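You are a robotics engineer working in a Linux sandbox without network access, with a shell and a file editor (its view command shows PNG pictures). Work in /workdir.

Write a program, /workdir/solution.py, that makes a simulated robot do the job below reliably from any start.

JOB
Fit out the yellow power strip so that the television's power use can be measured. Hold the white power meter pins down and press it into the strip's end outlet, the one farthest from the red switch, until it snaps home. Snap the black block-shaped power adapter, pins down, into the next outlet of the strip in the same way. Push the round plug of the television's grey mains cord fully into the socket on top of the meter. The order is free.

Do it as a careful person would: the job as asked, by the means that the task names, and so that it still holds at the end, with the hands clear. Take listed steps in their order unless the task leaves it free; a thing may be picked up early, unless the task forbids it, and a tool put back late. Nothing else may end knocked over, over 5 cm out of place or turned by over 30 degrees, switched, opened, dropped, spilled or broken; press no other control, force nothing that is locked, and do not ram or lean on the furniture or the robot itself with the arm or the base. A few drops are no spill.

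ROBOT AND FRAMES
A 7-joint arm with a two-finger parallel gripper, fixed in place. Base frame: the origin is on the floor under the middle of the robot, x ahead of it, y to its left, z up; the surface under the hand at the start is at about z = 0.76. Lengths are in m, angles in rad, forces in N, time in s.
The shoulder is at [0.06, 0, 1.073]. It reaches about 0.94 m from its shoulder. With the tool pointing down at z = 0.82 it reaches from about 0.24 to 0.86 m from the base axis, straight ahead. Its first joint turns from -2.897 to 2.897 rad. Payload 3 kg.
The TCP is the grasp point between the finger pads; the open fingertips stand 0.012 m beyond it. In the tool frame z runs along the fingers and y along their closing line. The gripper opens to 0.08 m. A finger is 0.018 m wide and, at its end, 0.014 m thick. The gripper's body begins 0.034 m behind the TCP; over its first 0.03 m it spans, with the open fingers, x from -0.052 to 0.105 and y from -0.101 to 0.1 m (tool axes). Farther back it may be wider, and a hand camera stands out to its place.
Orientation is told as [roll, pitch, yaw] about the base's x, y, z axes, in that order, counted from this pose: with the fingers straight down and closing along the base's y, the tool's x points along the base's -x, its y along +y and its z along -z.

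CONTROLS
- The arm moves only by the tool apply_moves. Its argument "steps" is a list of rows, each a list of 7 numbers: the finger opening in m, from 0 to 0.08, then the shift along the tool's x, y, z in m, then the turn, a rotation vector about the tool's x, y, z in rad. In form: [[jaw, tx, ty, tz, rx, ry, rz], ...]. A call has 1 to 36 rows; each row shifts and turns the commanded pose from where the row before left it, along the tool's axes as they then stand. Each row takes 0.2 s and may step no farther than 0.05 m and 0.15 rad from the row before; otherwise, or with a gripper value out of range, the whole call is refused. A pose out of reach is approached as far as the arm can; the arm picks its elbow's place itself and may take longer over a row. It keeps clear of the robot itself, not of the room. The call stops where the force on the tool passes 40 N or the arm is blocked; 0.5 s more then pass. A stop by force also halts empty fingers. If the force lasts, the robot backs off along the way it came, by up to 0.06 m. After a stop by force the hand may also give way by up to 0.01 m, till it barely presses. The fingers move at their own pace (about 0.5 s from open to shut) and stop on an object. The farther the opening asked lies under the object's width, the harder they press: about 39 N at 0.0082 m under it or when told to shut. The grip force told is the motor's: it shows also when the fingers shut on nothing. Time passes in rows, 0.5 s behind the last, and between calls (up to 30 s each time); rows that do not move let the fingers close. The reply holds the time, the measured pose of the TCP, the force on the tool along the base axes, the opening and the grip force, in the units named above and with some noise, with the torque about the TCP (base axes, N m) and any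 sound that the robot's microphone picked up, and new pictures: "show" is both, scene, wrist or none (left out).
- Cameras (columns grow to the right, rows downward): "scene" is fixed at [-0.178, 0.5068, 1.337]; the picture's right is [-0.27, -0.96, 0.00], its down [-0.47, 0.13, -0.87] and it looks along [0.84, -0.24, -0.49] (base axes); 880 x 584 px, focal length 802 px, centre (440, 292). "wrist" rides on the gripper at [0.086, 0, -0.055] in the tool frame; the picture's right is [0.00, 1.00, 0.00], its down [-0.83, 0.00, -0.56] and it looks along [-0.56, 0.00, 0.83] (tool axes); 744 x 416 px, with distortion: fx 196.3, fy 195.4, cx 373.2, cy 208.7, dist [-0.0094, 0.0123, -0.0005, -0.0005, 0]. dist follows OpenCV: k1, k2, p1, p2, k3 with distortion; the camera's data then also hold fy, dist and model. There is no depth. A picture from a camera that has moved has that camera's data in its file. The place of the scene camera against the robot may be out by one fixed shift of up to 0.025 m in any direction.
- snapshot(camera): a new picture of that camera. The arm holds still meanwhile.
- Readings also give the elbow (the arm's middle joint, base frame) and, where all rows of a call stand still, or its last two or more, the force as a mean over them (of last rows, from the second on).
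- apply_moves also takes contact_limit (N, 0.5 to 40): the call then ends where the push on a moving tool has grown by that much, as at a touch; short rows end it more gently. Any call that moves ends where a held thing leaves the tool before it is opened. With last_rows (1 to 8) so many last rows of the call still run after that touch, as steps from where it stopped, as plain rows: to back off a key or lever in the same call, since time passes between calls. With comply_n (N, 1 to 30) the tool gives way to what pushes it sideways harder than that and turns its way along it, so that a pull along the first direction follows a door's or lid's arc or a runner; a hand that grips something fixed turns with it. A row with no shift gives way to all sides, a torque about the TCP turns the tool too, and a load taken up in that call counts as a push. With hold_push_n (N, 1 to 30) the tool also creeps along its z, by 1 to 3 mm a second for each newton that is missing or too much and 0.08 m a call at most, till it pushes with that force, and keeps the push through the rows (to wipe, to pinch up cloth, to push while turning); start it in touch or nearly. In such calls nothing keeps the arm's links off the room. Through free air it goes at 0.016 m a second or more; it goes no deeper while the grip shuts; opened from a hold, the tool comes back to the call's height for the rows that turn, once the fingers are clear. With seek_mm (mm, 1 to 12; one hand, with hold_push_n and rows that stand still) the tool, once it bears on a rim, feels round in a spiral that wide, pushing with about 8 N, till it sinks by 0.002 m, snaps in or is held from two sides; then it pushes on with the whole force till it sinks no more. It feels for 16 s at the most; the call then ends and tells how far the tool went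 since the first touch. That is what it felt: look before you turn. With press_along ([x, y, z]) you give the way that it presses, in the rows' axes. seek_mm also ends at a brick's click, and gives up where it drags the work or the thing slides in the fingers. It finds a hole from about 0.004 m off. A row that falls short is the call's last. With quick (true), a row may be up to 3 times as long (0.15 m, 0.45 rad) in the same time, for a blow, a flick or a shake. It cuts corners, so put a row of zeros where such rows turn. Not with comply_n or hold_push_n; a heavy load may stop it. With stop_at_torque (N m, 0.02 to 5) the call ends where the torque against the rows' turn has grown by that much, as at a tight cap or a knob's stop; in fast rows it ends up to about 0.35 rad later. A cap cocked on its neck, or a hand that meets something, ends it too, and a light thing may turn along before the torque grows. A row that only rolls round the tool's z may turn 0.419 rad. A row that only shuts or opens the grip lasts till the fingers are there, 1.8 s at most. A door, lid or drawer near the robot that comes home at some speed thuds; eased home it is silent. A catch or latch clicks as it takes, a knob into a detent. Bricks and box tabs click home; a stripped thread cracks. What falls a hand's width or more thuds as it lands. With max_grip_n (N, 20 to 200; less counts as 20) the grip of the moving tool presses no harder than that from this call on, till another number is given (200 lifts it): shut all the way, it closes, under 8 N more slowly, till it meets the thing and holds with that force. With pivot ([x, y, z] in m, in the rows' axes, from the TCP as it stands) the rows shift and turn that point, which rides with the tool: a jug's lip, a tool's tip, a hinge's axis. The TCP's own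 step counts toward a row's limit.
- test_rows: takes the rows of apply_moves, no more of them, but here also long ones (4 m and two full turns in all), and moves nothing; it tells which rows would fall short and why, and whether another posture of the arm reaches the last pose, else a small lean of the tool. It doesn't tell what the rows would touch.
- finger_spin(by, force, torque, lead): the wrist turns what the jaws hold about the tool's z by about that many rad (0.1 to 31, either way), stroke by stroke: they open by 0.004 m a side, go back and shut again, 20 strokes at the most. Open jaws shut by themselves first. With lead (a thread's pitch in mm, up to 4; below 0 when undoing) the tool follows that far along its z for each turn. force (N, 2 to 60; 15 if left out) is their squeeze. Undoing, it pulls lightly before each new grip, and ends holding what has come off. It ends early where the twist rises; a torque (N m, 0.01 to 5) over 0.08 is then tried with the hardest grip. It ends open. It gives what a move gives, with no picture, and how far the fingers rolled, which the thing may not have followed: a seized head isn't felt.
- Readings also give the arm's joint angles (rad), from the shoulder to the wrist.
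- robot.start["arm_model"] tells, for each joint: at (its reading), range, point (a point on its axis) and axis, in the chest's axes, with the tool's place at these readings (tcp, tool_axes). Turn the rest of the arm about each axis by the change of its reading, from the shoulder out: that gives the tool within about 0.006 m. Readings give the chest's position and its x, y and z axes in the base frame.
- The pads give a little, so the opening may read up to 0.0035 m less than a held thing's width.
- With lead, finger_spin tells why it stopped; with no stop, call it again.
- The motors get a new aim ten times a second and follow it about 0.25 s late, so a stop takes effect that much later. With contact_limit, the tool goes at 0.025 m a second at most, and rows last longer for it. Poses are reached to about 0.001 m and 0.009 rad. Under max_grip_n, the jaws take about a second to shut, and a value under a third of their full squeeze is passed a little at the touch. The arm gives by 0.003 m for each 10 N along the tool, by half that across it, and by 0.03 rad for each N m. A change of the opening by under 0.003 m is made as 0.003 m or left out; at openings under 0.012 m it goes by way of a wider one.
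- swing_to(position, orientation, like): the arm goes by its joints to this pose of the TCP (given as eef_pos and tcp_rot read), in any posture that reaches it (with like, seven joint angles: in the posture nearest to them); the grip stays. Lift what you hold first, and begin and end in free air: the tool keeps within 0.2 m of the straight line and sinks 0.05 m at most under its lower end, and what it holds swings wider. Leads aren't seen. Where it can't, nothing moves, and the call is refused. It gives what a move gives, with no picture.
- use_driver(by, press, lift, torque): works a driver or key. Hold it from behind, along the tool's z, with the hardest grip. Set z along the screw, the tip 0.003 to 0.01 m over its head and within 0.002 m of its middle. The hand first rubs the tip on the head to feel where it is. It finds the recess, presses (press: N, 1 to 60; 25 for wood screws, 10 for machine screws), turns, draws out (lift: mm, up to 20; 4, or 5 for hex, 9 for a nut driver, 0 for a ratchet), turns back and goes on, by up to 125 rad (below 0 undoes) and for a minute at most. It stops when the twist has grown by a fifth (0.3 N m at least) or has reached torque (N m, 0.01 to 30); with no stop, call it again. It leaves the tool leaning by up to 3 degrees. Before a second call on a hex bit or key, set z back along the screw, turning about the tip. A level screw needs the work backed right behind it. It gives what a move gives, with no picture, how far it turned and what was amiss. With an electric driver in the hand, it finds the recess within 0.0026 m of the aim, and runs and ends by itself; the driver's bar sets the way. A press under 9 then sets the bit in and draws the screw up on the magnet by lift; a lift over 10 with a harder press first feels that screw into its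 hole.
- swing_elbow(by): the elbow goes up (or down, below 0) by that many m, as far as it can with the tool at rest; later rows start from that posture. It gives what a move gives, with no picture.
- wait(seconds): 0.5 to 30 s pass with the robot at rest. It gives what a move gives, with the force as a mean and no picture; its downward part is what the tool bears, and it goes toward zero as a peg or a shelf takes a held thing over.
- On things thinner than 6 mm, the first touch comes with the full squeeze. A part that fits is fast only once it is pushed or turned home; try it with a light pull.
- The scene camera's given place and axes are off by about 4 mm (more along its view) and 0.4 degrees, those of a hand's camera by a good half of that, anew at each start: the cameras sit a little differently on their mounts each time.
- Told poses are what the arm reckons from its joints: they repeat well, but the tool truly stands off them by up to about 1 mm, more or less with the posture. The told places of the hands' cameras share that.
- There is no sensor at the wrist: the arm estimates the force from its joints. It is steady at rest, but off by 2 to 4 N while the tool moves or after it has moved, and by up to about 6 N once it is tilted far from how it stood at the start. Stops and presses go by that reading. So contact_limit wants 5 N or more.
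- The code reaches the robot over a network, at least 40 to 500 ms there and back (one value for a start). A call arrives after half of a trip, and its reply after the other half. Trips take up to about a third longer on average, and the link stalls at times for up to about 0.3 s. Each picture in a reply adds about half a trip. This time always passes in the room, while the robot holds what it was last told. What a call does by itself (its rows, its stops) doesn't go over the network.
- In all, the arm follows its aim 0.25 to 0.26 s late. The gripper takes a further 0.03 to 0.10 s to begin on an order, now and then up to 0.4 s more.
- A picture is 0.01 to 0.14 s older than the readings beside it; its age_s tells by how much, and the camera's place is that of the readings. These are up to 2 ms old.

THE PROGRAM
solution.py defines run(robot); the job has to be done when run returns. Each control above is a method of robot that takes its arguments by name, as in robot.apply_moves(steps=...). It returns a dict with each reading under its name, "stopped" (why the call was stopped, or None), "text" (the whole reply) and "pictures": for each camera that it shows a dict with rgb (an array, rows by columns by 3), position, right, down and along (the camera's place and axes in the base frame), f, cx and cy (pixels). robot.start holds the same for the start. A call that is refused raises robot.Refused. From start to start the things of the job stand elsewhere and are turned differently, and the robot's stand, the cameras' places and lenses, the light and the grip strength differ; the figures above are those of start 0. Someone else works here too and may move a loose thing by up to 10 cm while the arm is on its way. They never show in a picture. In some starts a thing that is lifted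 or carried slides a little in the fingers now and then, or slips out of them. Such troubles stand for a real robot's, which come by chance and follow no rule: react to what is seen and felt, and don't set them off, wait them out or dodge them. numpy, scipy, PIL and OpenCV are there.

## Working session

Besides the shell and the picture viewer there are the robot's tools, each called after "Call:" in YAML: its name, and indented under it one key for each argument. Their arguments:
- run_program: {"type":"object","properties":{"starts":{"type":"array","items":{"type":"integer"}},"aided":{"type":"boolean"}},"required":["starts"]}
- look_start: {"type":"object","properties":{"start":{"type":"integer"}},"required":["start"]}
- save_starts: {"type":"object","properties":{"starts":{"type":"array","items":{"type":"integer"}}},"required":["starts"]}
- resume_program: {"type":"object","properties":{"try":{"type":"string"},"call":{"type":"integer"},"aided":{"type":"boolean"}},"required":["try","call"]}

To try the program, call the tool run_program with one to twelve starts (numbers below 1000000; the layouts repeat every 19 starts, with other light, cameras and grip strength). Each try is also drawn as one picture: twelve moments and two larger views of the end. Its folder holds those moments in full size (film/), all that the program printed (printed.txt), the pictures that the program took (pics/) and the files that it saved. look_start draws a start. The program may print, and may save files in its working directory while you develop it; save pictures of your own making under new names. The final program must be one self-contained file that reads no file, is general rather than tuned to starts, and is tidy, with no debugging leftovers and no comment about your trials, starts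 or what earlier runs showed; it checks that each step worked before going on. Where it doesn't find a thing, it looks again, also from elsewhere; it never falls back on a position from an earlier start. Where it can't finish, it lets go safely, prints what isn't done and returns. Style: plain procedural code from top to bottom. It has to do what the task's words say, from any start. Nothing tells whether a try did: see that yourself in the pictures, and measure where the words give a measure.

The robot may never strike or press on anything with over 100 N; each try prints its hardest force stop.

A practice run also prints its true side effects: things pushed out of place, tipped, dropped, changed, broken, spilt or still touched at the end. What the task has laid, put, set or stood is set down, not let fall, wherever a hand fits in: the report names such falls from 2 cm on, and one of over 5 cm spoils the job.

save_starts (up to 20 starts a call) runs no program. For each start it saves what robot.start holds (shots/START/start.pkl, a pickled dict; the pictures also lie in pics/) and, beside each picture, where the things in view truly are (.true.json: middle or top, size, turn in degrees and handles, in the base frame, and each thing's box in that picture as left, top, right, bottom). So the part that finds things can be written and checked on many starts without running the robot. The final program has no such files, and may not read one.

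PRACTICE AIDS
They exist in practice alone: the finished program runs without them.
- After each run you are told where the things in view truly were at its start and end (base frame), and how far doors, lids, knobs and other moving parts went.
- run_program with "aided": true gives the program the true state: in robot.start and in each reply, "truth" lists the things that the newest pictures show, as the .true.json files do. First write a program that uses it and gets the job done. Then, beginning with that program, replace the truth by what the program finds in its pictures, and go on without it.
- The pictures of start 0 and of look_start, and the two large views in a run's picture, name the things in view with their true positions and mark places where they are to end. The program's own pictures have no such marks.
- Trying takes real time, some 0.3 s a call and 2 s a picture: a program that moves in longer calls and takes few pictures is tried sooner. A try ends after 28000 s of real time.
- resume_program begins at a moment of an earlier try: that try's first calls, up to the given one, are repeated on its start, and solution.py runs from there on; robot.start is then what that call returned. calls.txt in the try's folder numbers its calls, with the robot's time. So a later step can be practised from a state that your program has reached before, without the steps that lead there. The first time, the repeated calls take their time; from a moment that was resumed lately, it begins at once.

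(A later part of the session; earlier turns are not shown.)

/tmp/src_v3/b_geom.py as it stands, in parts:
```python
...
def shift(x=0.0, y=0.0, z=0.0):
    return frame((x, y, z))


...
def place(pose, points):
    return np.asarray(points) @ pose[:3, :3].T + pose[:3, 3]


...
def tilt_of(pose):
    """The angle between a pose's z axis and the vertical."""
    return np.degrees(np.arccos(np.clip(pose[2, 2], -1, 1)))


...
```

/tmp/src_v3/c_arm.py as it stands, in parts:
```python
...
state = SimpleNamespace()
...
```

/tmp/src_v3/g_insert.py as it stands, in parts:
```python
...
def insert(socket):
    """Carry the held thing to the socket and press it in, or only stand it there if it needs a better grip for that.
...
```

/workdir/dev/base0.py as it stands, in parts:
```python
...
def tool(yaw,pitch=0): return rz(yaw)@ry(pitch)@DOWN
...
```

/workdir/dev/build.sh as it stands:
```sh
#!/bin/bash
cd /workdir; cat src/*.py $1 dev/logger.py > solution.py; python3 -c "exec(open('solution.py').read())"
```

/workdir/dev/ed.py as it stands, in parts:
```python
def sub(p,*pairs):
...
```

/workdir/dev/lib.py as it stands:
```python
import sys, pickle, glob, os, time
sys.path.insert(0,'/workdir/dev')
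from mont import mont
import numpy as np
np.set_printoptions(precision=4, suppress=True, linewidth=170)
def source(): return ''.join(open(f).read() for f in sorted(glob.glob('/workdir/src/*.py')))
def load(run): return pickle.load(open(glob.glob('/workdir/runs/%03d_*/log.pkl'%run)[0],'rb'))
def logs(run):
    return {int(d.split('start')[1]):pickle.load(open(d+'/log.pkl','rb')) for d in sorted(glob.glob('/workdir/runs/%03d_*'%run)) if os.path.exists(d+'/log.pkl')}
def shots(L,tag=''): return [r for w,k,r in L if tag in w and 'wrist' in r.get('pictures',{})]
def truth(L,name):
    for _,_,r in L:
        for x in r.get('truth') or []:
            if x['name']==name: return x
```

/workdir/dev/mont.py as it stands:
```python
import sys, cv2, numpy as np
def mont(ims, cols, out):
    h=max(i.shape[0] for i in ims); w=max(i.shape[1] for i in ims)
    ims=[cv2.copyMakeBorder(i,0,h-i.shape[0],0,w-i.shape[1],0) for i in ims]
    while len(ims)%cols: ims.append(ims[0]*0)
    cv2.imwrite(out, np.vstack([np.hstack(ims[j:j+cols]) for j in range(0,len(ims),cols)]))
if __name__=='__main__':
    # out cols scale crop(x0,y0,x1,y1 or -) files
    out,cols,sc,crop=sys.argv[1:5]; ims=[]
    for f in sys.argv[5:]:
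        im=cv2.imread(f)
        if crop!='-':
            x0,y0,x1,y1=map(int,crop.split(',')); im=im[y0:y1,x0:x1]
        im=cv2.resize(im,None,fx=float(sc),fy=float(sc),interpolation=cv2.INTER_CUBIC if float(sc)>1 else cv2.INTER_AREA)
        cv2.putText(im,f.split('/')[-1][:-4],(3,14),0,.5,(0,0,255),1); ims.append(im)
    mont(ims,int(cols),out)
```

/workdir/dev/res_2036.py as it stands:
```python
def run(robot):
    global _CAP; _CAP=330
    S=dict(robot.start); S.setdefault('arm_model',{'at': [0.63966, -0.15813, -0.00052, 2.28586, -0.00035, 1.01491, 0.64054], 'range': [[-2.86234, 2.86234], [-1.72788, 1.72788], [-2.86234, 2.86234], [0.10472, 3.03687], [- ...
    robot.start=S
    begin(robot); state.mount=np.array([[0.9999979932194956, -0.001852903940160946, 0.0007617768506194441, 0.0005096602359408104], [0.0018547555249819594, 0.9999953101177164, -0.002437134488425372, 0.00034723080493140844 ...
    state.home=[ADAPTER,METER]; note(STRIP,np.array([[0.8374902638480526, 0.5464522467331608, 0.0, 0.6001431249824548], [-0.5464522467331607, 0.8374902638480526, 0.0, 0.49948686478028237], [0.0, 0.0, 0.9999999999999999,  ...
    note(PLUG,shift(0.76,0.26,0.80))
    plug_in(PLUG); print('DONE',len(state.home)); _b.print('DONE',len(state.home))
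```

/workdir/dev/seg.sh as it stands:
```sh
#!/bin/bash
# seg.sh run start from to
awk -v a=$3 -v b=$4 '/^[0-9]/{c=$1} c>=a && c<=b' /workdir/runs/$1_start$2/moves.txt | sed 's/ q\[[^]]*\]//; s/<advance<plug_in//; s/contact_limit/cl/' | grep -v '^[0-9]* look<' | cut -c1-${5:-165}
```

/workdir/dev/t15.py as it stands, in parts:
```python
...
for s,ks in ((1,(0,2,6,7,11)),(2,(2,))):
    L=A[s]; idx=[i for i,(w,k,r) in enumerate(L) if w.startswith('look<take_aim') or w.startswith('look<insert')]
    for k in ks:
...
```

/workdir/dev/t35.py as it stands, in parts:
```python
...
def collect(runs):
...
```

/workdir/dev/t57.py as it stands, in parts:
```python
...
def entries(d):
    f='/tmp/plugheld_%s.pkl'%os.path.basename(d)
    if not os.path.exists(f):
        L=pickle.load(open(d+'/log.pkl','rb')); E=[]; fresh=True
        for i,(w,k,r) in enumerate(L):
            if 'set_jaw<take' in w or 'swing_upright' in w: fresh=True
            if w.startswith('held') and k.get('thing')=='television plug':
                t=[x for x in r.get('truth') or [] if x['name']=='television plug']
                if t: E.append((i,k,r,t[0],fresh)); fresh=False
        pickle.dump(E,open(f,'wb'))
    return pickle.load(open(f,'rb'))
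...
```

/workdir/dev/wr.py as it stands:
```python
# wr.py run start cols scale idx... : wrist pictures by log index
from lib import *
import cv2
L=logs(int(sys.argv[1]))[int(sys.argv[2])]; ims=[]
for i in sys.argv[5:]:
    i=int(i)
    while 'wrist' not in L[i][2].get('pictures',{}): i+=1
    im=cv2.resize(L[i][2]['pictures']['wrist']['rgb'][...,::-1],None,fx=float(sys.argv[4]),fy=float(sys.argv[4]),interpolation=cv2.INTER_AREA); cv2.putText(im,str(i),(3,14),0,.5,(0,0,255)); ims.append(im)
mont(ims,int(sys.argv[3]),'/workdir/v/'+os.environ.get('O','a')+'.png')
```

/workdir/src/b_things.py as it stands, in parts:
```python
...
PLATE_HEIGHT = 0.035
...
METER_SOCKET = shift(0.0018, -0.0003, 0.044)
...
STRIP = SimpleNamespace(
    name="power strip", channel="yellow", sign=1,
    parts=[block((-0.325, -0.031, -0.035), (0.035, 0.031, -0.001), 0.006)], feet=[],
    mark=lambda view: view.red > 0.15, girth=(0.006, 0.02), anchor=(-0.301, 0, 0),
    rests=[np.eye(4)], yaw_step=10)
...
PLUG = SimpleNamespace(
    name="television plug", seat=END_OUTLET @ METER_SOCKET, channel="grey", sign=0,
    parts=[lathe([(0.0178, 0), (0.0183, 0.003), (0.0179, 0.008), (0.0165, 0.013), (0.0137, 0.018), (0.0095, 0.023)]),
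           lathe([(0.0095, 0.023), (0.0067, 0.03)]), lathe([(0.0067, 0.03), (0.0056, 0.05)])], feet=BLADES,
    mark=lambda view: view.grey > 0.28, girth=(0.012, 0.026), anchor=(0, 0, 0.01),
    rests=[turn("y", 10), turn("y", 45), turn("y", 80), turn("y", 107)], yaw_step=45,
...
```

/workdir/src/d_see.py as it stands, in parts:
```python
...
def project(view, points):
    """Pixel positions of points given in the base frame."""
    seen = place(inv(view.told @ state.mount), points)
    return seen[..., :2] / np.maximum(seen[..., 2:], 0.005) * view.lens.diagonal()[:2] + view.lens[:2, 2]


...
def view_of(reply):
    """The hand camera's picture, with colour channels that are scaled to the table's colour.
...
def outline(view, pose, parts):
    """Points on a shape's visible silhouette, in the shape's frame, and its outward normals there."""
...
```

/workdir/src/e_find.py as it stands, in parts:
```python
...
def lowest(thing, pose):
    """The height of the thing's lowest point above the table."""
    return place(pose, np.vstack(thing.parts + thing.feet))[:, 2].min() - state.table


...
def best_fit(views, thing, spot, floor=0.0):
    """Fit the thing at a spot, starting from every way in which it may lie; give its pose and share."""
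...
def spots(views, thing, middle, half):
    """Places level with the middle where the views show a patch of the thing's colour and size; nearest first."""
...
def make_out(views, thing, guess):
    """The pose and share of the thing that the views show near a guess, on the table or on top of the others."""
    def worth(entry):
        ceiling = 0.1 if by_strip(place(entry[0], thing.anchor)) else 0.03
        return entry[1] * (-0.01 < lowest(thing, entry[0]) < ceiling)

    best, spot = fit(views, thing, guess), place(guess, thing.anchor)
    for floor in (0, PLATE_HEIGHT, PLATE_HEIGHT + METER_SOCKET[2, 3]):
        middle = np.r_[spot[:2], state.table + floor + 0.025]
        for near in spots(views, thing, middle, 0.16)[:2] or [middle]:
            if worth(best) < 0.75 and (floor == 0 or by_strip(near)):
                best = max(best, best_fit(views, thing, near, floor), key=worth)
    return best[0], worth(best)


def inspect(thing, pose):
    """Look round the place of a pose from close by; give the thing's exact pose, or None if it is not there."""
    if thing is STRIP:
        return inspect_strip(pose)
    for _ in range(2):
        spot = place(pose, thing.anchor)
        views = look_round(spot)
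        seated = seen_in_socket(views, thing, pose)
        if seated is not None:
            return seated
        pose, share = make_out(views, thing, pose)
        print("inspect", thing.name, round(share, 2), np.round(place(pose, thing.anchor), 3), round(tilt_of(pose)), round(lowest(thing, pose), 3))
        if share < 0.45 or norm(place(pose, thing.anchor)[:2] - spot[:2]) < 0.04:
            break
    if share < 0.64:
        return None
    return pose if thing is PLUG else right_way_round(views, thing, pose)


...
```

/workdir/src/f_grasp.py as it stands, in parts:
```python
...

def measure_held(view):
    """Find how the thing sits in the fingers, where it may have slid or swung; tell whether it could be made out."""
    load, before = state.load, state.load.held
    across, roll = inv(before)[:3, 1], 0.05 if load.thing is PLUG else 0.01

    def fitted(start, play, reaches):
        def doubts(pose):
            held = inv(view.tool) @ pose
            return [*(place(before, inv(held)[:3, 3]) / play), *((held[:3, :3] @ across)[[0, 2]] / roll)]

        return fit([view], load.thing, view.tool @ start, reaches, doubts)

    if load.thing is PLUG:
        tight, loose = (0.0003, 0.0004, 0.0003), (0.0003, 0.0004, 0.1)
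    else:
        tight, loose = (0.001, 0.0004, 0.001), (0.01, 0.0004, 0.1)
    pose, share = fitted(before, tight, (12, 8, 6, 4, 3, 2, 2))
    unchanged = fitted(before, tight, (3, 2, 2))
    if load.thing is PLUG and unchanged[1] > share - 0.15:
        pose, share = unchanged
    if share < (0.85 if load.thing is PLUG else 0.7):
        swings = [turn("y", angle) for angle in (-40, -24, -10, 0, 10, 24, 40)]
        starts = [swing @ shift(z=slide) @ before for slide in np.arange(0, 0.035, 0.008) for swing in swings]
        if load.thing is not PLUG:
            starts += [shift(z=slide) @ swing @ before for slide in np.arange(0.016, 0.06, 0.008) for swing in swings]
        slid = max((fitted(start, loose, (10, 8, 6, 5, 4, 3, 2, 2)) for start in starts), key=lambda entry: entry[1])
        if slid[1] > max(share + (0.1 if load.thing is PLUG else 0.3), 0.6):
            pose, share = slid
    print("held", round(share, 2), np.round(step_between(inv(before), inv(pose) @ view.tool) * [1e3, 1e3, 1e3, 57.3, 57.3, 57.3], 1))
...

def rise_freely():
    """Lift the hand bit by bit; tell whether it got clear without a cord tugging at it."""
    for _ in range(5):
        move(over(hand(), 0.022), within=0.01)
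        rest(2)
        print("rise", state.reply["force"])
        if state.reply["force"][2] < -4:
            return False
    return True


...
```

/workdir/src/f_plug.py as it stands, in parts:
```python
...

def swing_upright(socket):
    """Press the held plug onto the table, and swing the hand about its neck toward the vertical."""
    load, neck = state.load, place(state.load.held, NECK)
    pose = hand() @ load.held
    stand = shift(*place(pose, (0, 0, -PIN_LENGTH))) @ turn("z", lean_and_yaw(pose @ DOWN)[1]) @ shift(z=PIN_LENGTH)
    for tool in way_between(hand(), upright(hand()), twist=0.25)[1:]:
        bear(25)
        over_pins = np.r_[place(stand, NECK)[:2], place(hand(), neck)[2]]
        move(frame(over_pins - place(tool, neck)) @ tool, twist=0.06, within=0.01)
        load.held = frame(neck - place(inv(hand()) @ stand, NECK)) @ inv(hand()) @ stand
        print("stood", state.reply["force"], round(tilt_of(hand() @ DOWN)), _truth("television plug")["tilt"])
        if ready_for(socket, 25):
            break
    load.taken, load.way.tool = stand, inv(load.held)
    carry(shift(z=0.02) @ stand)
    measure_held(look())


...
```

```bash
cd /workdir && cat > dev/h2.py <<'E'
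from lib import *
exec(source()); import builtins; P=builtins.print
L=logs(70)[2033]; state.home=[]; state.table=.76
b0=L[359][1]['before']; ims=[]
for i in (359,361,363,365,367,369):
    w,k,r=L[i]; state.mount=k['mount']; state.load=SimpleNamespace(thing=PLUG,held=b0); v=view_of(r)
    t=[x for x in r['truth'] if x['name']==PLUG.name][0]
    P(i,'orig err',np.round((place(v.tool@b0,[0,0,.017])-t['centre'])*1e3), 'tool', np.round(v.tool[:3,:3].T@(place(v.tool@b0,[0,0,.017])-t['centre'])*1e3),t['tilt'],round(tilt_of(v.tool@b0)))
    measure_held(v); h=state.load.held
    P('   new err',np.round((place(v.tool@h,[0,0,.017])-t['centre'])*1e3))
    im=np.uint8(np.clip(v.rgb[...,::-1],0,255)).copy(); im=cv2.resize(im[150:320,310:440],None,fx=3,fy=3,interpolation=cv2.INTER_CUBIC)
    for pose,c in ((b0,(0,255,0)),(k['before'] if i>359 else h,(0,0,255))):
        pts,_=outline(v,v.tool@pose,PLUG.parts)
        for p in project(v,place(v.tool@pose,pts)): cv2.circle(im,tuple(np.int32((p-[310,150]+.5)*3)),1,c,-1)
    ims.append(im)
mont(ims,3,'/workdir/v/a.png')
E
cd dev; python3 h2.py
```

```text
359 orig err [ 1. -2. -1.] tool [-2. -1.  0.] 58 62
held 0.62 [-0.2 -0.2 -6.9  2.1  2.8 -0.6]
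   new err [ 4.  2. -7.]
361 orig err [ 2. -1.  0.] tool [-2.  0.  0.] 39 41
held 0.21 [-0.2  0.2 -0.2 -0.6  5.1  0.6]
   new err [ 2. -1.  0.]
363 orig err [ 1. -1.  1.] tool [-2. -1. -1.] 24 27
held 0.22 [-0.2  0.3 -0.3 -0.4  6.1  0.6]
   new err [ 1. -1.  1.]
365 orig err [ 1. -1.  1.] tool [-2. -0. -0.] 17 19
held 0.2 [-0.1 -0.1 -0.1 -0.4  3.7  0. ]
   new err [ 1. -1.  1.]
367 orig err [1. 0. 1.] tool [-1.  0. -0.] 10 13
held 0.19 [-0.1 -0.2 -0.1  1.4  0.5 -1.6]
   new err [1. 0. 1.]
369 orig err [1. 0. 1.] tool [-2.  0. -0.] 6 9
held 0.24 [-0.1  0.  -0.2 -0.4  4.3 -0.7]
   new err [1. 0. 1.]
```

View /workdir/v/a.png

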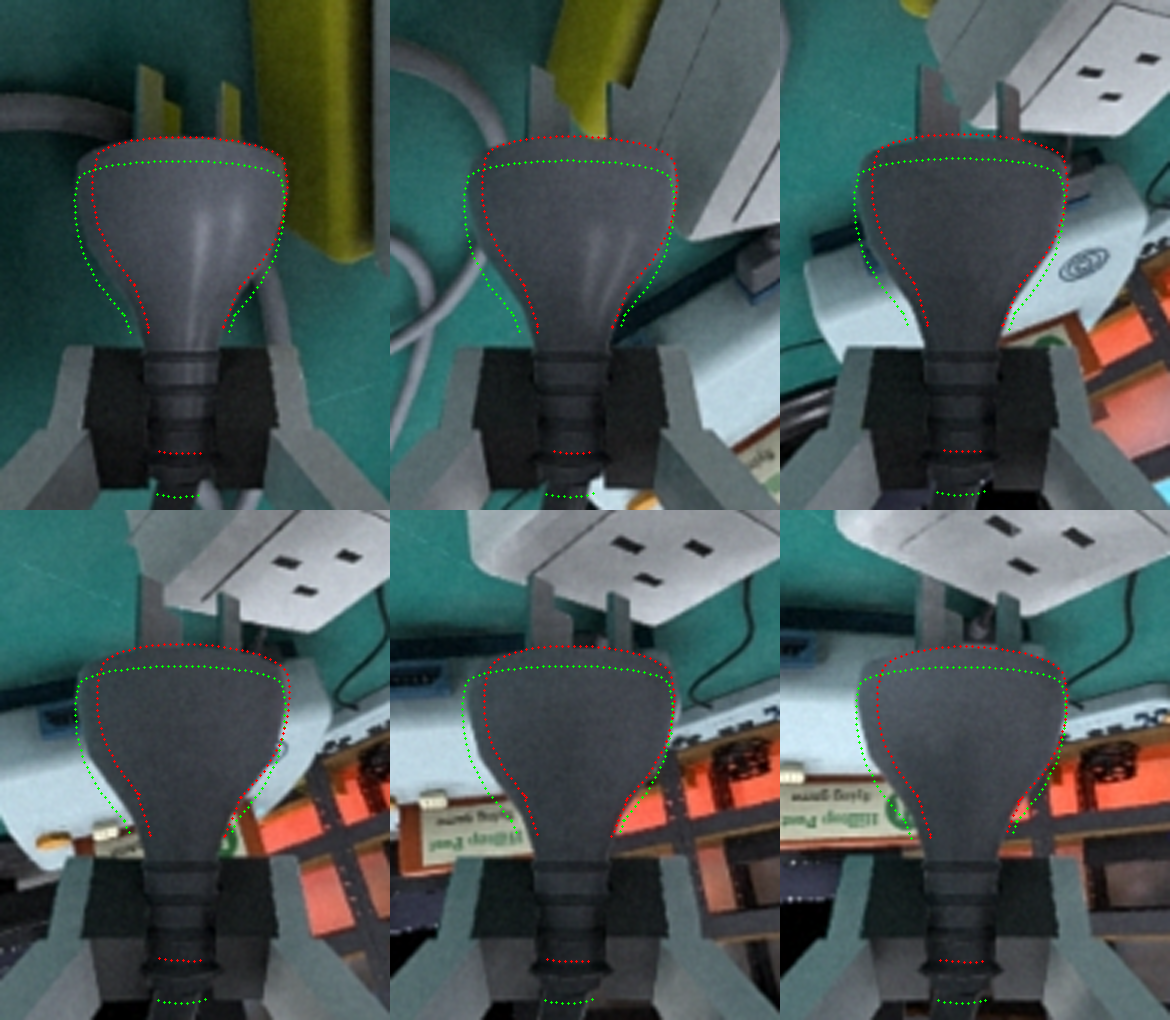

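```bash
cd /workdir && cat > dev/h1.py <<'E'
# h1.py runs... : chained measure_held on logged plug views, several variants
from lib import *
import gc,builtins; P=builtins.print
src=source(); exec(src)
def print(*a): pass
a=src.index('def measure_held'); body=src[a:src.index('def rise_freely')]
V={'old':body}
V['lx']=body.replace("(0.0003, 0.0004, 0.1)","(0.001, 0.0004, 0.1)")
V['ax']=body.replace("def fitted(start, play, reaches):","def fitted(start, play, reaches, axes=np.eye(4)):").replace("place(before, inv(held)[:3, 3]) / play","place(before, inv(held)[:3, 3]) @ axes[:3, :3] / play").replace("""    if share < (0.85""","""    if load.thing is PLUG and share < 0.85:
        settled = max((fitted(before @ shift(z=z), (0.0003, 0.0003, 0.003), (6, 4, 3, 2, 2), before) for z in (-0.003, 0.003)), key=lambda entry: entry[1])
        if settled[1] > max(share + 0.15, 0.6):
            pose, share = settled
    if share < (0.85""")
F={}
for n,b in V.items(): exec(b.replace('def measure_held','def mh')); F[n]=mh
for d in [d for r in sys.argv[1:] for d in sorted(glob.glob('/workdir/runs/%s*/log.pkl'%r))]:
    L=pickle.load(open(d,'rb')); state.home=[]; state.table=0.76; prev={}; out={n:[] for n in F}
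    for i,(w,k,r) in enumerate(L):
        if 'set_jaw<take' in w or 'swing_upright' in w: prev={}
        if w.startswith('held') and k['thing']==PLUG.name and 'set_down<put' not in w:
            t=[x for x in r.get('truth') or [] if x['name']==PLUG.name]
            if not t: continue
            state.mount=k['mount']; state.load=1; v=view_of(r)
            for n,f in F.items():
                state.load=SimpleNamespace(thing=PLUG,held=prev.get(n,k['before'])); f(v); prev[n]=state.load.held
                if 'look<insert' in w: out[n].append(round(norm((place(v.tool@prev[n],[0,0,.017])-t[0]['centre'])[:2])*1e3,1))
    if out['old']: P(d.split('/')[-2],' | '.join(n+' '+' '.join(map(str,o)) for n,o in out.items()),flush=True)
    del L; gc.collect()
E
(cd dev; nohup nice python3 h1.py 070 063 062 061 060 059 058 054 048 047 > /tmp/h1.txt 2>&1 &) ; sed -i 's/_CAP=330/_CAP=300/' dev/res_2036.py; dev/build.sh dev/res_2036.py
```

```text
(no output)
```

Call:
resume_program:
  try: "065_start2036"
  call: 254
  aided: true

```text
start 2036: the program ran to its end; ended at 1067 s after 300 calls; force stops 0; side effects: none; picture: runs/071_start2036/film.png
truly, at the start (base frame, m): second board outlet middle [0.493, 0.57, 0.794], turned -33.0 degrees; right board outlet middle [0.6, 0.5, 0.794], turned -33.0 degrees; television plug middle [0.774, 0.25, 0.793], turned 108.0 degrees; meter outlet middle [0.427, 0.337, 0.82], turned -52.0 degrees; meter reset key middle [0.416, 0.382, 0.81], slid to -0.0 (shut 0.0, open 0.001); power meter middle [0.409, 0.359, 0.782], turned -52.0 degrees; meter mode key middle [0.402, 0.4, 0.804], slid to -0.0 (shut 0.0, open 0.001); power adapter middle [0.379, 0.506, 0.791], turned -45.0 degrees; power board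 middle [0.478, 0.579, 0.777], turned -33.0 degrees; light pen plug middle [0.732, 0.168, 0.767], turned 45.0 degrees
truly, at the end (base frame, m): television plug middle [0.552, 0.526, 0.853], turned -98.0 degrees; meter outlet middle [0.603, 0.498, 0.838], turned -33.0 degrees; meter mode key middle [0.558, 0.551, 0.84], slid to -0.0 (shut 0.0, open 0.001); power adapter middle [0.491, 0.567, 0.811], turned -33.0 degrees; meter reset key middle [0.578, 0.538, 0.84], slid to -0.0 (shut 0.0, open 0.001); power meter middle [0.572, 0.518, 0.809], turned -33.0 degrees; power board middle [0.479, 0.579, 0.777], turned -33.0 degrees; power board switch middle [0.348, 0.664, 0.796], turned to 12.0 degrees (shut -12.0, open 12.0); gamepad plug middle [0.756, 0.521, 0.791], turned -91.0 degrees; coiled av lead middle [0.444, 0.808, 0.806], turned -53.0 degrees; gamepad cord middle [0.772, 0.595, 0.767]; phono plug middle [0.718, 0.736, 0.765], turned -36.0 degrees; phono plug middle [0.731, 0.75, 0.765], turned -27.0 degrees; short white lead middle [0.416, 0.888, 0.806]; adapter cord middle [0.783, 0.7, 0.771]; coiled lead middle [0.502, 0.905, 0.808], turned -37.0 degrees
truly, parts that move: meter reset key slides from 0 (shut) to 1 (open) mm: -0 at the start, -0 to -0 on the way, -0 at the end; meter mode key slides from 0 (shut) to 1 (open) mm: -0 at the start, -0 to -0 on the way, -0 at the end; console reset button slides from 0 (shut) to 3 (open) mm: -0 at the start, -0 to -0 on the way, -0 at the end; console power switch slides from 0 (shut) to 12 (open) mm: 12 at the start, 12 to 12 on the way, 12 at the end; television remote source key slides from 0 (shut) to 1 (open) mm: -0 at the start, -0 to -0 on the way, -0 at the end; power board switch turns from -12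 (shut) to 12 (open) degrees: 12 at the start, 12 to 12 on the way, 12 at the end; universal remote mute key slides from 0 (shut) to 1 (open) mm: -0 at the start, -0 to -0 on the way, -0 at the end; television remote power key slides from 0 (shut) to 1 (open) mm: -0 at the start, -0 to -0 on the way, -0 at the end
CRASH steps=rows, **options)
                  ~~~~~~~~~~~~~~~~~~~~~~~^^^^^^^^^^^^^^^^^^^^^^^
  File "solution.py", line 1719, in call
    if len(s.log)>globals().get("_CAP",1100): raise SystemError('dev cap')
                                              ^^^^^^^^^^^^^^^^^^^^^^^^^^^^
SystemError: dev cap
```

```bash
cd /workdir; cat /tmp/h1.txt; awk '/^[0-9]/{c=$1} /##/{print c, $0}' runs/071_start2036/moves.txt | grep -v 'rise\|depth\|transport' | cut -c1-150 | head -70
```

```text
070_start2033 old 0.8 0.8 0.3 1.2 0.9 9.1 9.0 8.7 10.4 11.3 | lx 7.7 0.9 0.8 1.2 0.8 0.8 0.5 0.5 0.6 1.0 | ax 8.7 0.6 0.6 0.7 0.8 0.9 0.7 0.6 0.7 1.7
063_start3052 old 0.7 | lx 0.7 | ax 0.7
063_start3053 old 0.9 | lx 0.9 | ax 0.9
063_start3054 old 1.3 | lx 1.3 | ax 1.3
063_start3055 old 0.7 | lx 0.7 | ax 0.7
063_start3056 old 0.5 | lx 0.5 | ax 0.5
063_start3057 old 1.4 | lx 1.4 | ax 1.4
063_start3058 old 1.0 | lx 1.0 | ax 1.1
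063_start3059 old 1.2 | lx 1.1 | ax 1.2
063_start3060 old 1.0 0.9 | lx 1.0 0.9 | ax 1.0 0.9
063_start3063 old 0.7 0.9 1.3 1.6 1.0 0.5 | lx 0.7 0.8 1.4 1.7 1.1 0.5 | ax 0.7 0.9 1.3 1.6 1.0 0.5
063_start3065 old 1.5 1.3 1.2 0.2 1.1 1.0 | lx 1.7 1.4 1.3 0.2 1.2 1.0 | ax 1.0 0.8 0.8 0.3 0.8 1.0
063_start3066 old 0.9 0.9 1.3 | lx 1.1 1.0 1.4 | ax 4.1 0.4 1.7
062_start3040 old 0.9 | lx 0.9 | ax 0.9
062_start3041 old 1.1 0.3 0.3 1.1 0.7 1.0 1.0 | lx 1.1 0.3 0.3 1.1 0.7 1.0 1.0 | ax 1.1 0.3 0.3 1.1 0.7 1.0 1.0
062_start3042 old 1.5 1.9 1.7 | lx 1.5 1.9 1.7 | ax 1.5 1.9 1.7
062_start3043 old 0.7 | lx 0.7 | ax 0.7
062_start3044 old 1.0 0.8 3.1 1.3 3.7 8.5 0.9 1.7 0.7 0.9 1.0 1.6 1.4 1.4 0.9 | lx 1.0 6.5 6.3 6.4 6.5 7.5 0.9 1.7 0.7 0.9 1.1 1.5 1.4 1.4 0.9 | ax 0.9 3.6 3.9 0.7 4.0 6.0 0.9 1.7 0.7 0.9 1.0 1.6 1.4 1.4 0.9
062_start3045 old 1.9 | lx 1.9 | ax 2.0
062_start3046 old 1.5 | lx 1.5 | ax 1.5
062_start3047 old 0.8 | lx 0.8 | ax 0.8
062_start3048 old 1.8 | lx 1.8 | ax 1.8
062_start3049 old 0.5 | lx 0.5 | ax 0.5
062_start3050 old 1.1 | lx 1.1 | ax 1.1
062_start3051 old 1.0 | lx 1.0 | ax 1.0
059_start3008 old 0.6 | lx 0.8 | ax 0.8
059_start3012 old 0.7 | lx 0.7 | ax 0.7
059_start3013 old 0.7 | lx 0.7 | ax 0.7
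059_start3014 old 0.5 | lx 0.5 | ax 0.5
059_start3015 old 0.9 | lx 0.9 | ax 0.9
059_start3016 old 1.1 | lx 1.2 | ax 1.1
059_start3017 old 0.3 | lx 0.2 | ax 0.4
059_start3018 old 2.1 | lx 2.1 | ax 2.1
31    ## in socket television plug 0.11
31    ## inspect television plug 0.4 [0.599 0.442 0.792] 113 0.01
43    ## in socket television plug 0.35
43    ## inspect television plug 0.38 [0.573 0.509 0.803] 14 0.015
57    ## in socket television plug 0.49
57    ## inspect television plug 0.0 [0.728 0.168 0.774] 14 -0.014
71    ## in socket television plug 0.5
71    ## inspect television plug 0.0 [0.727 0.168 0.77 ] 39 -0.015
85    ## in socket television plug 0.47
85    ## inspect television plug 0.0 [0.727 0.173 0.77 ] 55 -0.011
97    ## in socket television plug 0.12
97    ## inspect television plug 0.31 [0.509 0.209 0.772] 112 -0.009
111    ## in socket television plug 0.18
111    ## inspect television plug 0.18 [0.723 0.161 0.788] 57 0.007
125    ## in socket television plug 0.15
125    ## inspect television plug 0.26 [0.792 0.462 0.787] 111 0.007
137    ## in socket television plug 0.12
137    ## inspect television plug 0.12 [0.71  0.179 0.793] 66 0.012
137    ## Starting afresh: the television plug was not found.
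170    ## in socket television plug 0.13
170    ## inspect television plug 0.45 [0.609 0.437 0.782] 108 0.003
182    ## in socket television plug 0.22
182    ## inspect television plug 0.63 [0.757 0.519 0.796] 50 0.013
194    ## in socket television plug 0.37
194    ## inspect television plug 0.43 [0.565 0.522 0.859] 36 0.073
208    ## in socket television plug 0.48
208    ## inspect television plug 0.0 [0.727 0.169 0.774] 20 -0.014
222    ## in socket television plug 0.51
222    ## inspect television plug 0.0 [0.727 0.168 0.77 ] 39 -0.015
236    ## in socket television plug 0.44
236    ## inspect television plug 0.0 [0.728 0.172 0.771] 40 -0.014
248    ## in socket television plug 0.24
248    ## inspect television plug 0.29 [0.701 0.514 0.872] 51 0.088
262    ## in socket television plug 0.22
262    ## inspect television plug 0.22 [0.724 0.162 0.786] 95 0.007
276    ## in socket television plug 0.14
276    ## inspect television plug 0.36 [0.756 0.516 0.782] 71 0.002
288    ## in socket television plug 0.19
288    ## inspect television plug 0.19 [0.721 0.183 0.789] 73 0.009
288    ## Starting afresh: the television plug was not found.
300    ## Traceback (most recent call last):
```

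```bash
cd /workdir && cat > dev/h3.py <<'E'
from lib import *
import re
exec(source())
L=logs(71)[2036]
h=open('/workdir/dev/res_2036.py').read()
class R: pass
robot=R(); robot.start=dict(L[0][2])
exec(h.split('    plug_in')[0]); run(robot)
idx=[i for i,(w,k,r) in enumerate(L) if 'look_round' in w and 'wrist' in r.get('pictures',{})]
print(idx[:24])
ims=[]
for grp in (idx[3:6],[i for i in idx if 182<i<=194]):
    views=[view_of(L[i][2]) for i in grp]
    t=[x for x in L[grp[-1]][2]['truth'] if x['name']==PLUG.name]; print(t)
    for v in views:
        c=project(v,np.array([0.56,0.52,0.85])).astype(int); x0,y0=max(c[0]-110,0),max(c[1]-80,0)
        a=np.uint8(np.clip(v.rgb[...,::-1],0,255))[y0:y0+160,x0:x0+220]; b=np.uint8(np.clip(v.grey*255,0,255))[y0:y0+160,x0:x0+220]
        ims+= [cv2.resize(a,(396,288)),cv2.resize(np.dstack([b]*3),(396,288))]
    g=state.places[STRIP.name] @ PLUG.seat @ shift(x=-0.03)
    for floor in (0,PLATE_HEIGHT,PLATE_HEIGHT + METER_SOCKET[2, 3]):
        print(floor,np.round(spots(views,PLUG,np.r_[g[:2,3],state.table+floor+0.025],0.16),3))
    p,s=best_fit(views,PLUG,np.array([0.552,0.526,0.86]),0.079); print(s,place(p,PLUG.anchor),tilt_of(p))
mont(ims,4,'/workdir/v/a.png')
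E
cd dev; python3 h3.py
```

```text
[23, 27, 31, 35, 39, 43, 49, 53, 57, 63, 67, 71, 77, 81, 85, 89, 93, 97, 103, 107, 111, 117, 121, 125]
[{'name': 'television plug', 'centre': [0.552, 0.526, 0.853], 'size': [0.037, 0.037, 0.066], 'yaw': -98.0, 'tilt': 107, 'foot_top_z': [0.819, 0.887]}]
0 []
0.035 []
0.079 [[0.736 0.509 0.865]]
0.6309523809523809 [0.5605 0.5234 0.856 ] 100.61281645186364
[{'name': 'television plug', 'centre': [0.552, 0.526, 0.853], 'size': [0.037, 0.037, 0.066], 'yaw': -98.0, 'tilt': 107, 'foot_top_z': [0.819, 0.887]}]
0 []
0.035 []
0.079 [[0.736 0.509 0.865]]
0.672 [0.5596 0.5237 0.8553] 101.37409627188691
```

View /workdir/v/a.png

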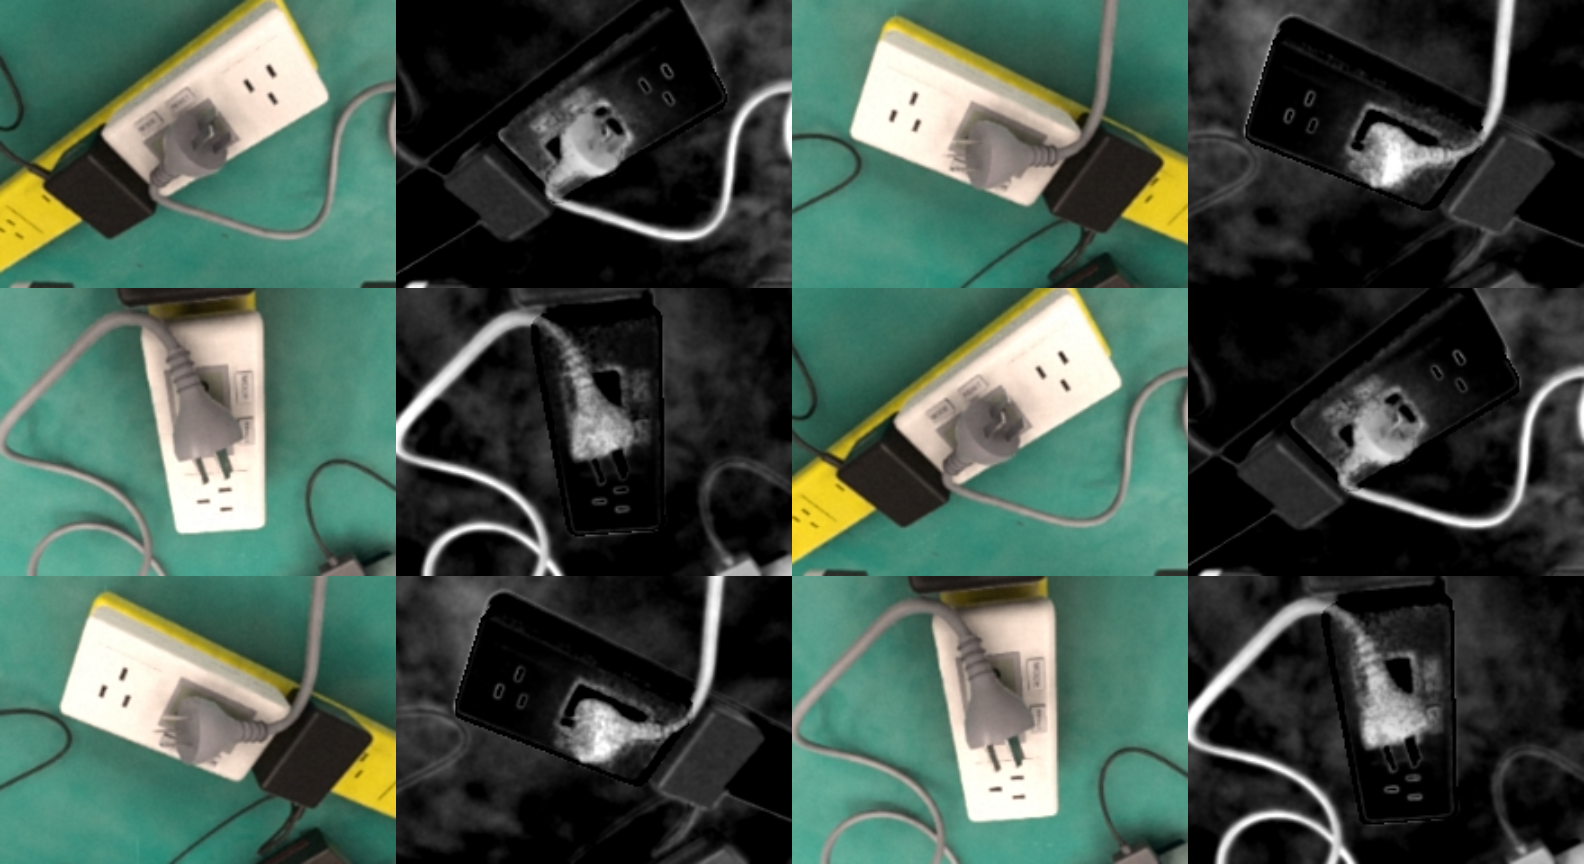

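```bash
cd /workdir && cat > dev/h4.py <<'E'
from lib import *
exec(source())
L=logs(71)[2036]
h=open('/workdir/dev/res_2036.py').read()
class R: pass
robot=R(); robot.start=dict(L[0][2])
exec(h.split('    plug_in')[0]); run(robot)
idx=[i for i,(w,k,r) in enumerate(L) if 'look_round' in w and 'wrist' in r.get('pictures',{})]
for grp in (idx[3:6],[i for i in idx if 182<i<=194]):
    views=[view_of(L[i][2]) for i in grp]
    g=state.places[STRIP.name] @ PLUG.seat @ shift(x=-0.03)
    for gi in (0.012,0.010,0.008):
      for hh in (0.025,0.018):
        PLUG.girth=(gi,0.026)
        s=spots(views,PLUG,np.r_[g[:2,3],state.table+0.079+hh],0.16)
        print(gi,hh,np.round(s,3).tolist())
    p,s=best_fit(views,PLUG,np.r_[g[:2,3],0.86],0.079); print('middle',s,place(p,PLUG.anchor),tilt_of(p))
E
cd dev; python3 h4.py; tail -n +34 /tmp/h1.txt
```

```text
0.012 0.025 [[0.736, 0.509, 0.865]]
0.012 0.018 [[0.558, 0.525, 0.858], [0.736, 0.509, 0.858]]
0.01 0.025 [[0.556, 0.525, 0.865], [0.736, 0.509, 0.865]]
0.01 0.018 [[0.558, 0.525, 0.858], [0.736, 0.509, 0.858]]
0.008 0.025 [[0.556, 0.525, 0.865], [0.736, 0.509, 0.865], [0.508, 0.675, 0.865]]
0.008 0.018 [[0.558, 0.525, 0.858], [0.736, 0.509, 0.858]]
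middle 0.3930131004366812 [0.5658 0.5221 0.8611] 19.376389048618876
0.012 0.025 [[0.736, 0.509, 0.865]]
0.012 0.018 [[0.558, 0.525, 0.858], [0.736, 0.509, 0.858]]
0.01 0.025 [[0.558, 0.525, 0.865], [0.736, 0.509, 0.865]]
0.01 0.018 [[0.558, 0.525, 0.858], [0.736, 0.509, 0.858]]
0.008 0.025 [[0.558, 0.525, 0.865], [0.736, 0.509, 0.865], [0.51, 0.675, 0.865]]
0.008 0.018 [[0.558, 0.525, 0.858], [0.736, 0.509, 0.858]]
middle 0.49356223175965663 [0.563  0.5236 0.86  ] 20.08048536670587
059_start3019 old 0.5 | lx 0.5 | ax 0.5
059_start3022 old 0.8 0.8 0.7 0.4 1.3 0.9 0.3 | lx 0.8 0.8 0.7 0.4 1.3 0.9 0.3 | ax 0.8 0.8 0.7 0.4 1.3 0.9 0.3
```

```bash
cd /workdir && pkill -f h1.py; python3 - <<'E'
import sys; sys.path.insert(0,'dev')
from ed import sub
sub('e_find.py',("middle = np.r_[spot[:2], state.table + floor + 0.025]","middle = np.r_[spot[:2], state.table + floor + (0.018 if thing is PLUG else 0.025)]"),
("    if share < 0.64:\n","    if share < (0.56 if lowest(thing, pose) > 0.07 else 0.64):\n"))
sub('b_things.py',("girth=(0.012, 0.026)","girth=(0.011, 0.026)"))
E
dev/build.sh dev/res_2036.py
```

```text
(no output)
```

Call:
resume_program:
  try: "065_start2036"
  call: 254
  aided: true

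```text
start 2036: the program ran to its end; ended at 1031 s after 300 calls; force stops 0; side effects: none; picture: runs/072_start2036/film.png
truly, at the start (base frame, m): second board outlet middle [0.493, 0.57, 0.794], turned -33.0 degrees; right board outlet middle [0.6, 0.5, 0.794], turned -33.0 degrees; television plug middle [0.774, 0.25, 0.793], turned 108.0 degrees; meter outlet middle [0.427, 0.337, 0.82], turned -52.0 degrees; meter reset key middle [0.416, 0.382, 0.81], slid to -0.0 (shut 0.0, open 0.001); power meter middle [0.409, 0.359, 0.782], turned -52.0 degrees; meter mode key middle [0.402, 0.4, 0.804], slid to -0.0 (shut 0.0, open 0.001); power adapter middle [0.379, 0.506, 0.791], turned -45.0 degrees; power board middle [0.478, 0.579, 0.777], turned -33.0 degrees; light pen plug middle [0.732, 0.168, 0.767], turned 45.0 degrees
truly, at the end (base frame, m): television plug middle [0.551, 0.523, 0.853], turned -99.0 degrees; meter outlet middle [0.603, 0.498, 0.838], turned -33.0 degrees; meter mode key middle [0.558, 0.551, 0.84], slid to -0.0 (shut 0.0, open 0.001); power adapter middle [0.491, 0.567, 0.811], turned -33.0 degrees; meter reset key middle [0.578, 0.538, 0.84], slid to -0.0 (shut 0.0, open 0.001); power meter middle [0.572, 0.518, 0.809], turned -33.0 degrees; power board middle [0.479, 0.579, 0.777], turned -33.0 degrees; power board switch middle [0.348, 0.664, 0.796], turned to 12.0 degrees (shut -12.0, open 12.0); gamepad plug middle [0.756, 0.521, 0.791], turned -91.0 degrees; coiled av lead middle [0.444, 0.808, 0.806], turned -53.0 degrees; gamepad cord middle [0.772, 0.595, 0.767]; phono plug middle [0.718, 0.736, 0.765], turned -36.0 degrees; short white lead middle [0.416, 0.888, 0.806]; adapter cord middle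 [0.783, 0.7, 0.771]; coiled lead middle [0.502, 0.905, 0.808], turned -37.0 degrees; disc player middle [0.445, 0.891, 0.779], turned -52.0 degrees
truly, parts that move: meter reset key slides from 0 (shut) to 1 (open) mm: -0 at the start, -0 to -0 on the way, -0 at the end; meter mode key slides from 0 (shut) to 1 (open) mm: -0 at the start, -0 to -0 on the way, -0 at the end; console reset button slides from 0 (shut) to 3 (open) mm: -0 at the start, -0 to -0 on the way, -0 at the end; console power switch slides from 0 (shut) to 12 (open) mm: 12 at the start, 12 to 12 on the way, 12 at the end; television remote source key slides from 0 (shut) to 1 (open) mm: -0 at the start, -0 to -0 on the way, -0 at the end; power board switch turns from -12 (shut) to 12 (open) degrees: 12 at the start, 12 to 12 on the way, 12 at the end; universal remote mute key slides from 0 (shut) to 1 (open) mm: -0 at the start, -0 to -0 on the way, -0 at the end; television remote power key slides from 0 (shut) to 1 (open) mm: -0 at the start, -0 to -0 on the way, -0 at the end
CRASH steps=rows, **options)
                  ~~~~~~~~~~~~~~~~~~~~~~~^^^^^^^^^^^^^^^^^^^^^^^
  File "solution.py", line 1719, in call
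    if len(s.log)>globals().get("_CAP",1100): raise SystemError('dev cap')
                                              ^^^^^^^^^^^^^^^^^^^^^^^^^^^^
SystemError: dev cap
```

```bash
cd /workdir; awk '/^[0-9]/{c=$1} /##/{print c, $0}' runs/072_start2036/moves.txt | grep -v 'rise\|depth\|transport' | cut -c1-150 | head -70
```

```text
31    ## in socket television plug 0.12
31    ## inspect television plug 0.12 [0.762 0.266 0.805] 14 0.017
43    ## in socket television plug 0.26
43    ## inspect television plug 0.66 [0.552 0.516 0.854] 108 0.076
91    ## twist 7 0.55 6.92 0.72 yaw -101
91    ##   truth plug: dyaw -2 tilt 108/107 d [-0. -1. -0.]
91    ## take television plug yaw -19.0 lean 22 theta 85 crowd 0
95    ## unmoved 0.75 [  0.  -2.  -2. -26.  14. -18.]
97    ## unmoved 0.61 [ -0.   0.   0. -18.  11.  -8.]
98    ## Starting afresh: the television plug is not between the fingers.
145    ## in socket television plug 0.58
145    ## inspect television plug 0.63 [0.557 0.52  0.853] 94 0.075
181    ## twist 5 0.38 4.97 0.82 yaw -105
181    ## trace 15.8 [0.495 0.4   0.815]
181    ## draw out 120 [0.49  0.506 0.825] [0.343 0.478 0.781]
181    ## take television plug yaw 56.0 lean 0 theta 94 crowd 0
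185    ## unmoved 0.5 [  0.  -4.  -0. -50.  50.   1.]
187    ## unmoved 0.0 [ 0.  0. -0. -0.  0. -0.]
187    ## Starting afresh: the television plug is no longer where it was.
220    ## in socket television plug 0.51
220    ## inspect television plug 0.53 [0.556 0.52  0.851] 100 0.073
232    ## in socket television plug 0.21
232    ## inspect television plug 0.66 [0.556 0.52  0.855] 106 0.078
274    ## twist 6 0.55 6.88 0.47 yaw -100
274    ##   truth plug: dyaw -3 tilt 107/107 d [ 1. -0. -0.]
274    ## take television plug yaw -17.0 lean 22 theta 85 crowd 0
278    ## unmoved 0.68 [ -0.  -1.  -0. -13.  28.   3.]
280    ## unmoved 0.59 [ -0.   0.  -0. -24.   9.  -6.]
281    ## Starting afresh: the television plug is not between the fingers.
300    ## Traceback (most recent call last):
```

```bash
cd /workdir && dev/seg.sh 072 2036 92 104 150;  dev/seg.sh 072 2036 278 283 150; python3 dev/wr.py 72 2036 2 1.0 95 97 187 280
```

```text
92 move<travel<take {} n1 | t633 p[0.6125, 0.5593, 1.011] r[  0.4 -45.2 109.6] F[0.7, -1.2, 0.9] op0.0344  
93 travel<take {} n0 | t638 p[0.5192, 0.5284, 1.0115] r[  0.1 -22.  -18.8] F[1.9, -1.3, -0.3] op0.0344  
94 move<travel<take {} n2 | t639 p[0.519, 0.5279, 0.9281] r[  0.1 -22.  -18.8] F[0.9, -0.5, 0.8] op0.0344  
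   ## unmoved 0.75 [  0.  -2.  -2. -26.  14. -18.]
96 move<take {'cl': 10} n2 | t643 p[0.5192, 0.5284, 0.859] r[  0.  -22.  -18.3] F[1.5, -1.6, 1.3] op0.0344  
   ## unmoved 0.61 [ -0.   0.   0. -18.  11.  -8.]
98 set_jaw<take {} n4 | t646 p[0.5184, 0.5291, 0.8607] r[  0.1 -22.  -18.3] F[1.0, -1.6, 3.3] op0.0  
   ## Starting afresh: the television plug is not between the fingers.
99 set_jaw<let_go<put_back<plug_in {} n4 | t648 p[0.5189, 0.5286, 0.8592] r[ -0.2 -21.8 -18.2] F[1.4, -0.4, -0.2] op0.0795  
100 move<shed_cord<let_go<put_back<plug_in {} n3 | t650 p[0.5187, 0.5281, 0.9038] r[ -0.2 -21.7 -18.1] F[2.0, -1.1, -0.1] op0.0795  
101 move<shed_cord<let_go<put_back<plug_in {'cl': 10} n3 | t651 p[0.5185, 0.5293, 0.9043] r[  0.1  -0.2 -18.3] F[0.5, -0.6, 0.1] op0.0795  
102 move<shed_cord<let_go<put_back<plug_in {'cl': 10} n10 | t653 p[0.5184, 0.5272, 0.9035] r[-0.1 -0.2 51.8] F[0.6, -1.8, -1.1] op0.0795  
103 move<shed_cord<let_go<put_back<plug_in {'cl': 10} n10 | t656 p[0.519, 0.5285, 0.9026] r[ -0.1   0.1 -18.6] F[1.8, -0.5, 0.4] op0.0795  
104 move<shed_cord<let_go<put_back<plug_in {'cl': 10} n1 | t657 p[0.5185, 0.5287, 0.904] r[ -0.1   0.1 -17.9] F[1.0, -0.3, 0.4] op0.0795  
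   ## unmoved 0.68 [ -0.  -1.  -0. -13.  28.   3.]
279 move<take {'cl': 10} n2 | t999 p[0.5216, 0.5313, 0.8575] r[  0.1 -22.  -16.6] F[0.3, -1.3, 0.7] op0.0347  
   ## unmoved 0.59 [ -0.   0.  -0. -24.   9.  -6.]
281 set_jaw<take {} n4 | t1002 p[0.5211, 0.5323, 0.8607] r[  0.4 -22.  -16.6] F[-0.3, -0.5, 5.6] op0.0  
   ## Starting afresh: the television plug is not between the fingers.
282 set_jaw<let_go<put_back<plug_in {} n4 | t1004 p[0.5211, 0.5323, 0.861] r[  0.2 -22.  -16.6] F[1.4, -0.5, -0.4] op0.0801  
283 move<shed_cord<let_go<put_back<plug_in {} n3 | t1005 p[0.521, 0.5304, 0.9029] r[  0.1 -22.  -16.6] F[0.6, -1.3, -0.1] op0.0801  
```

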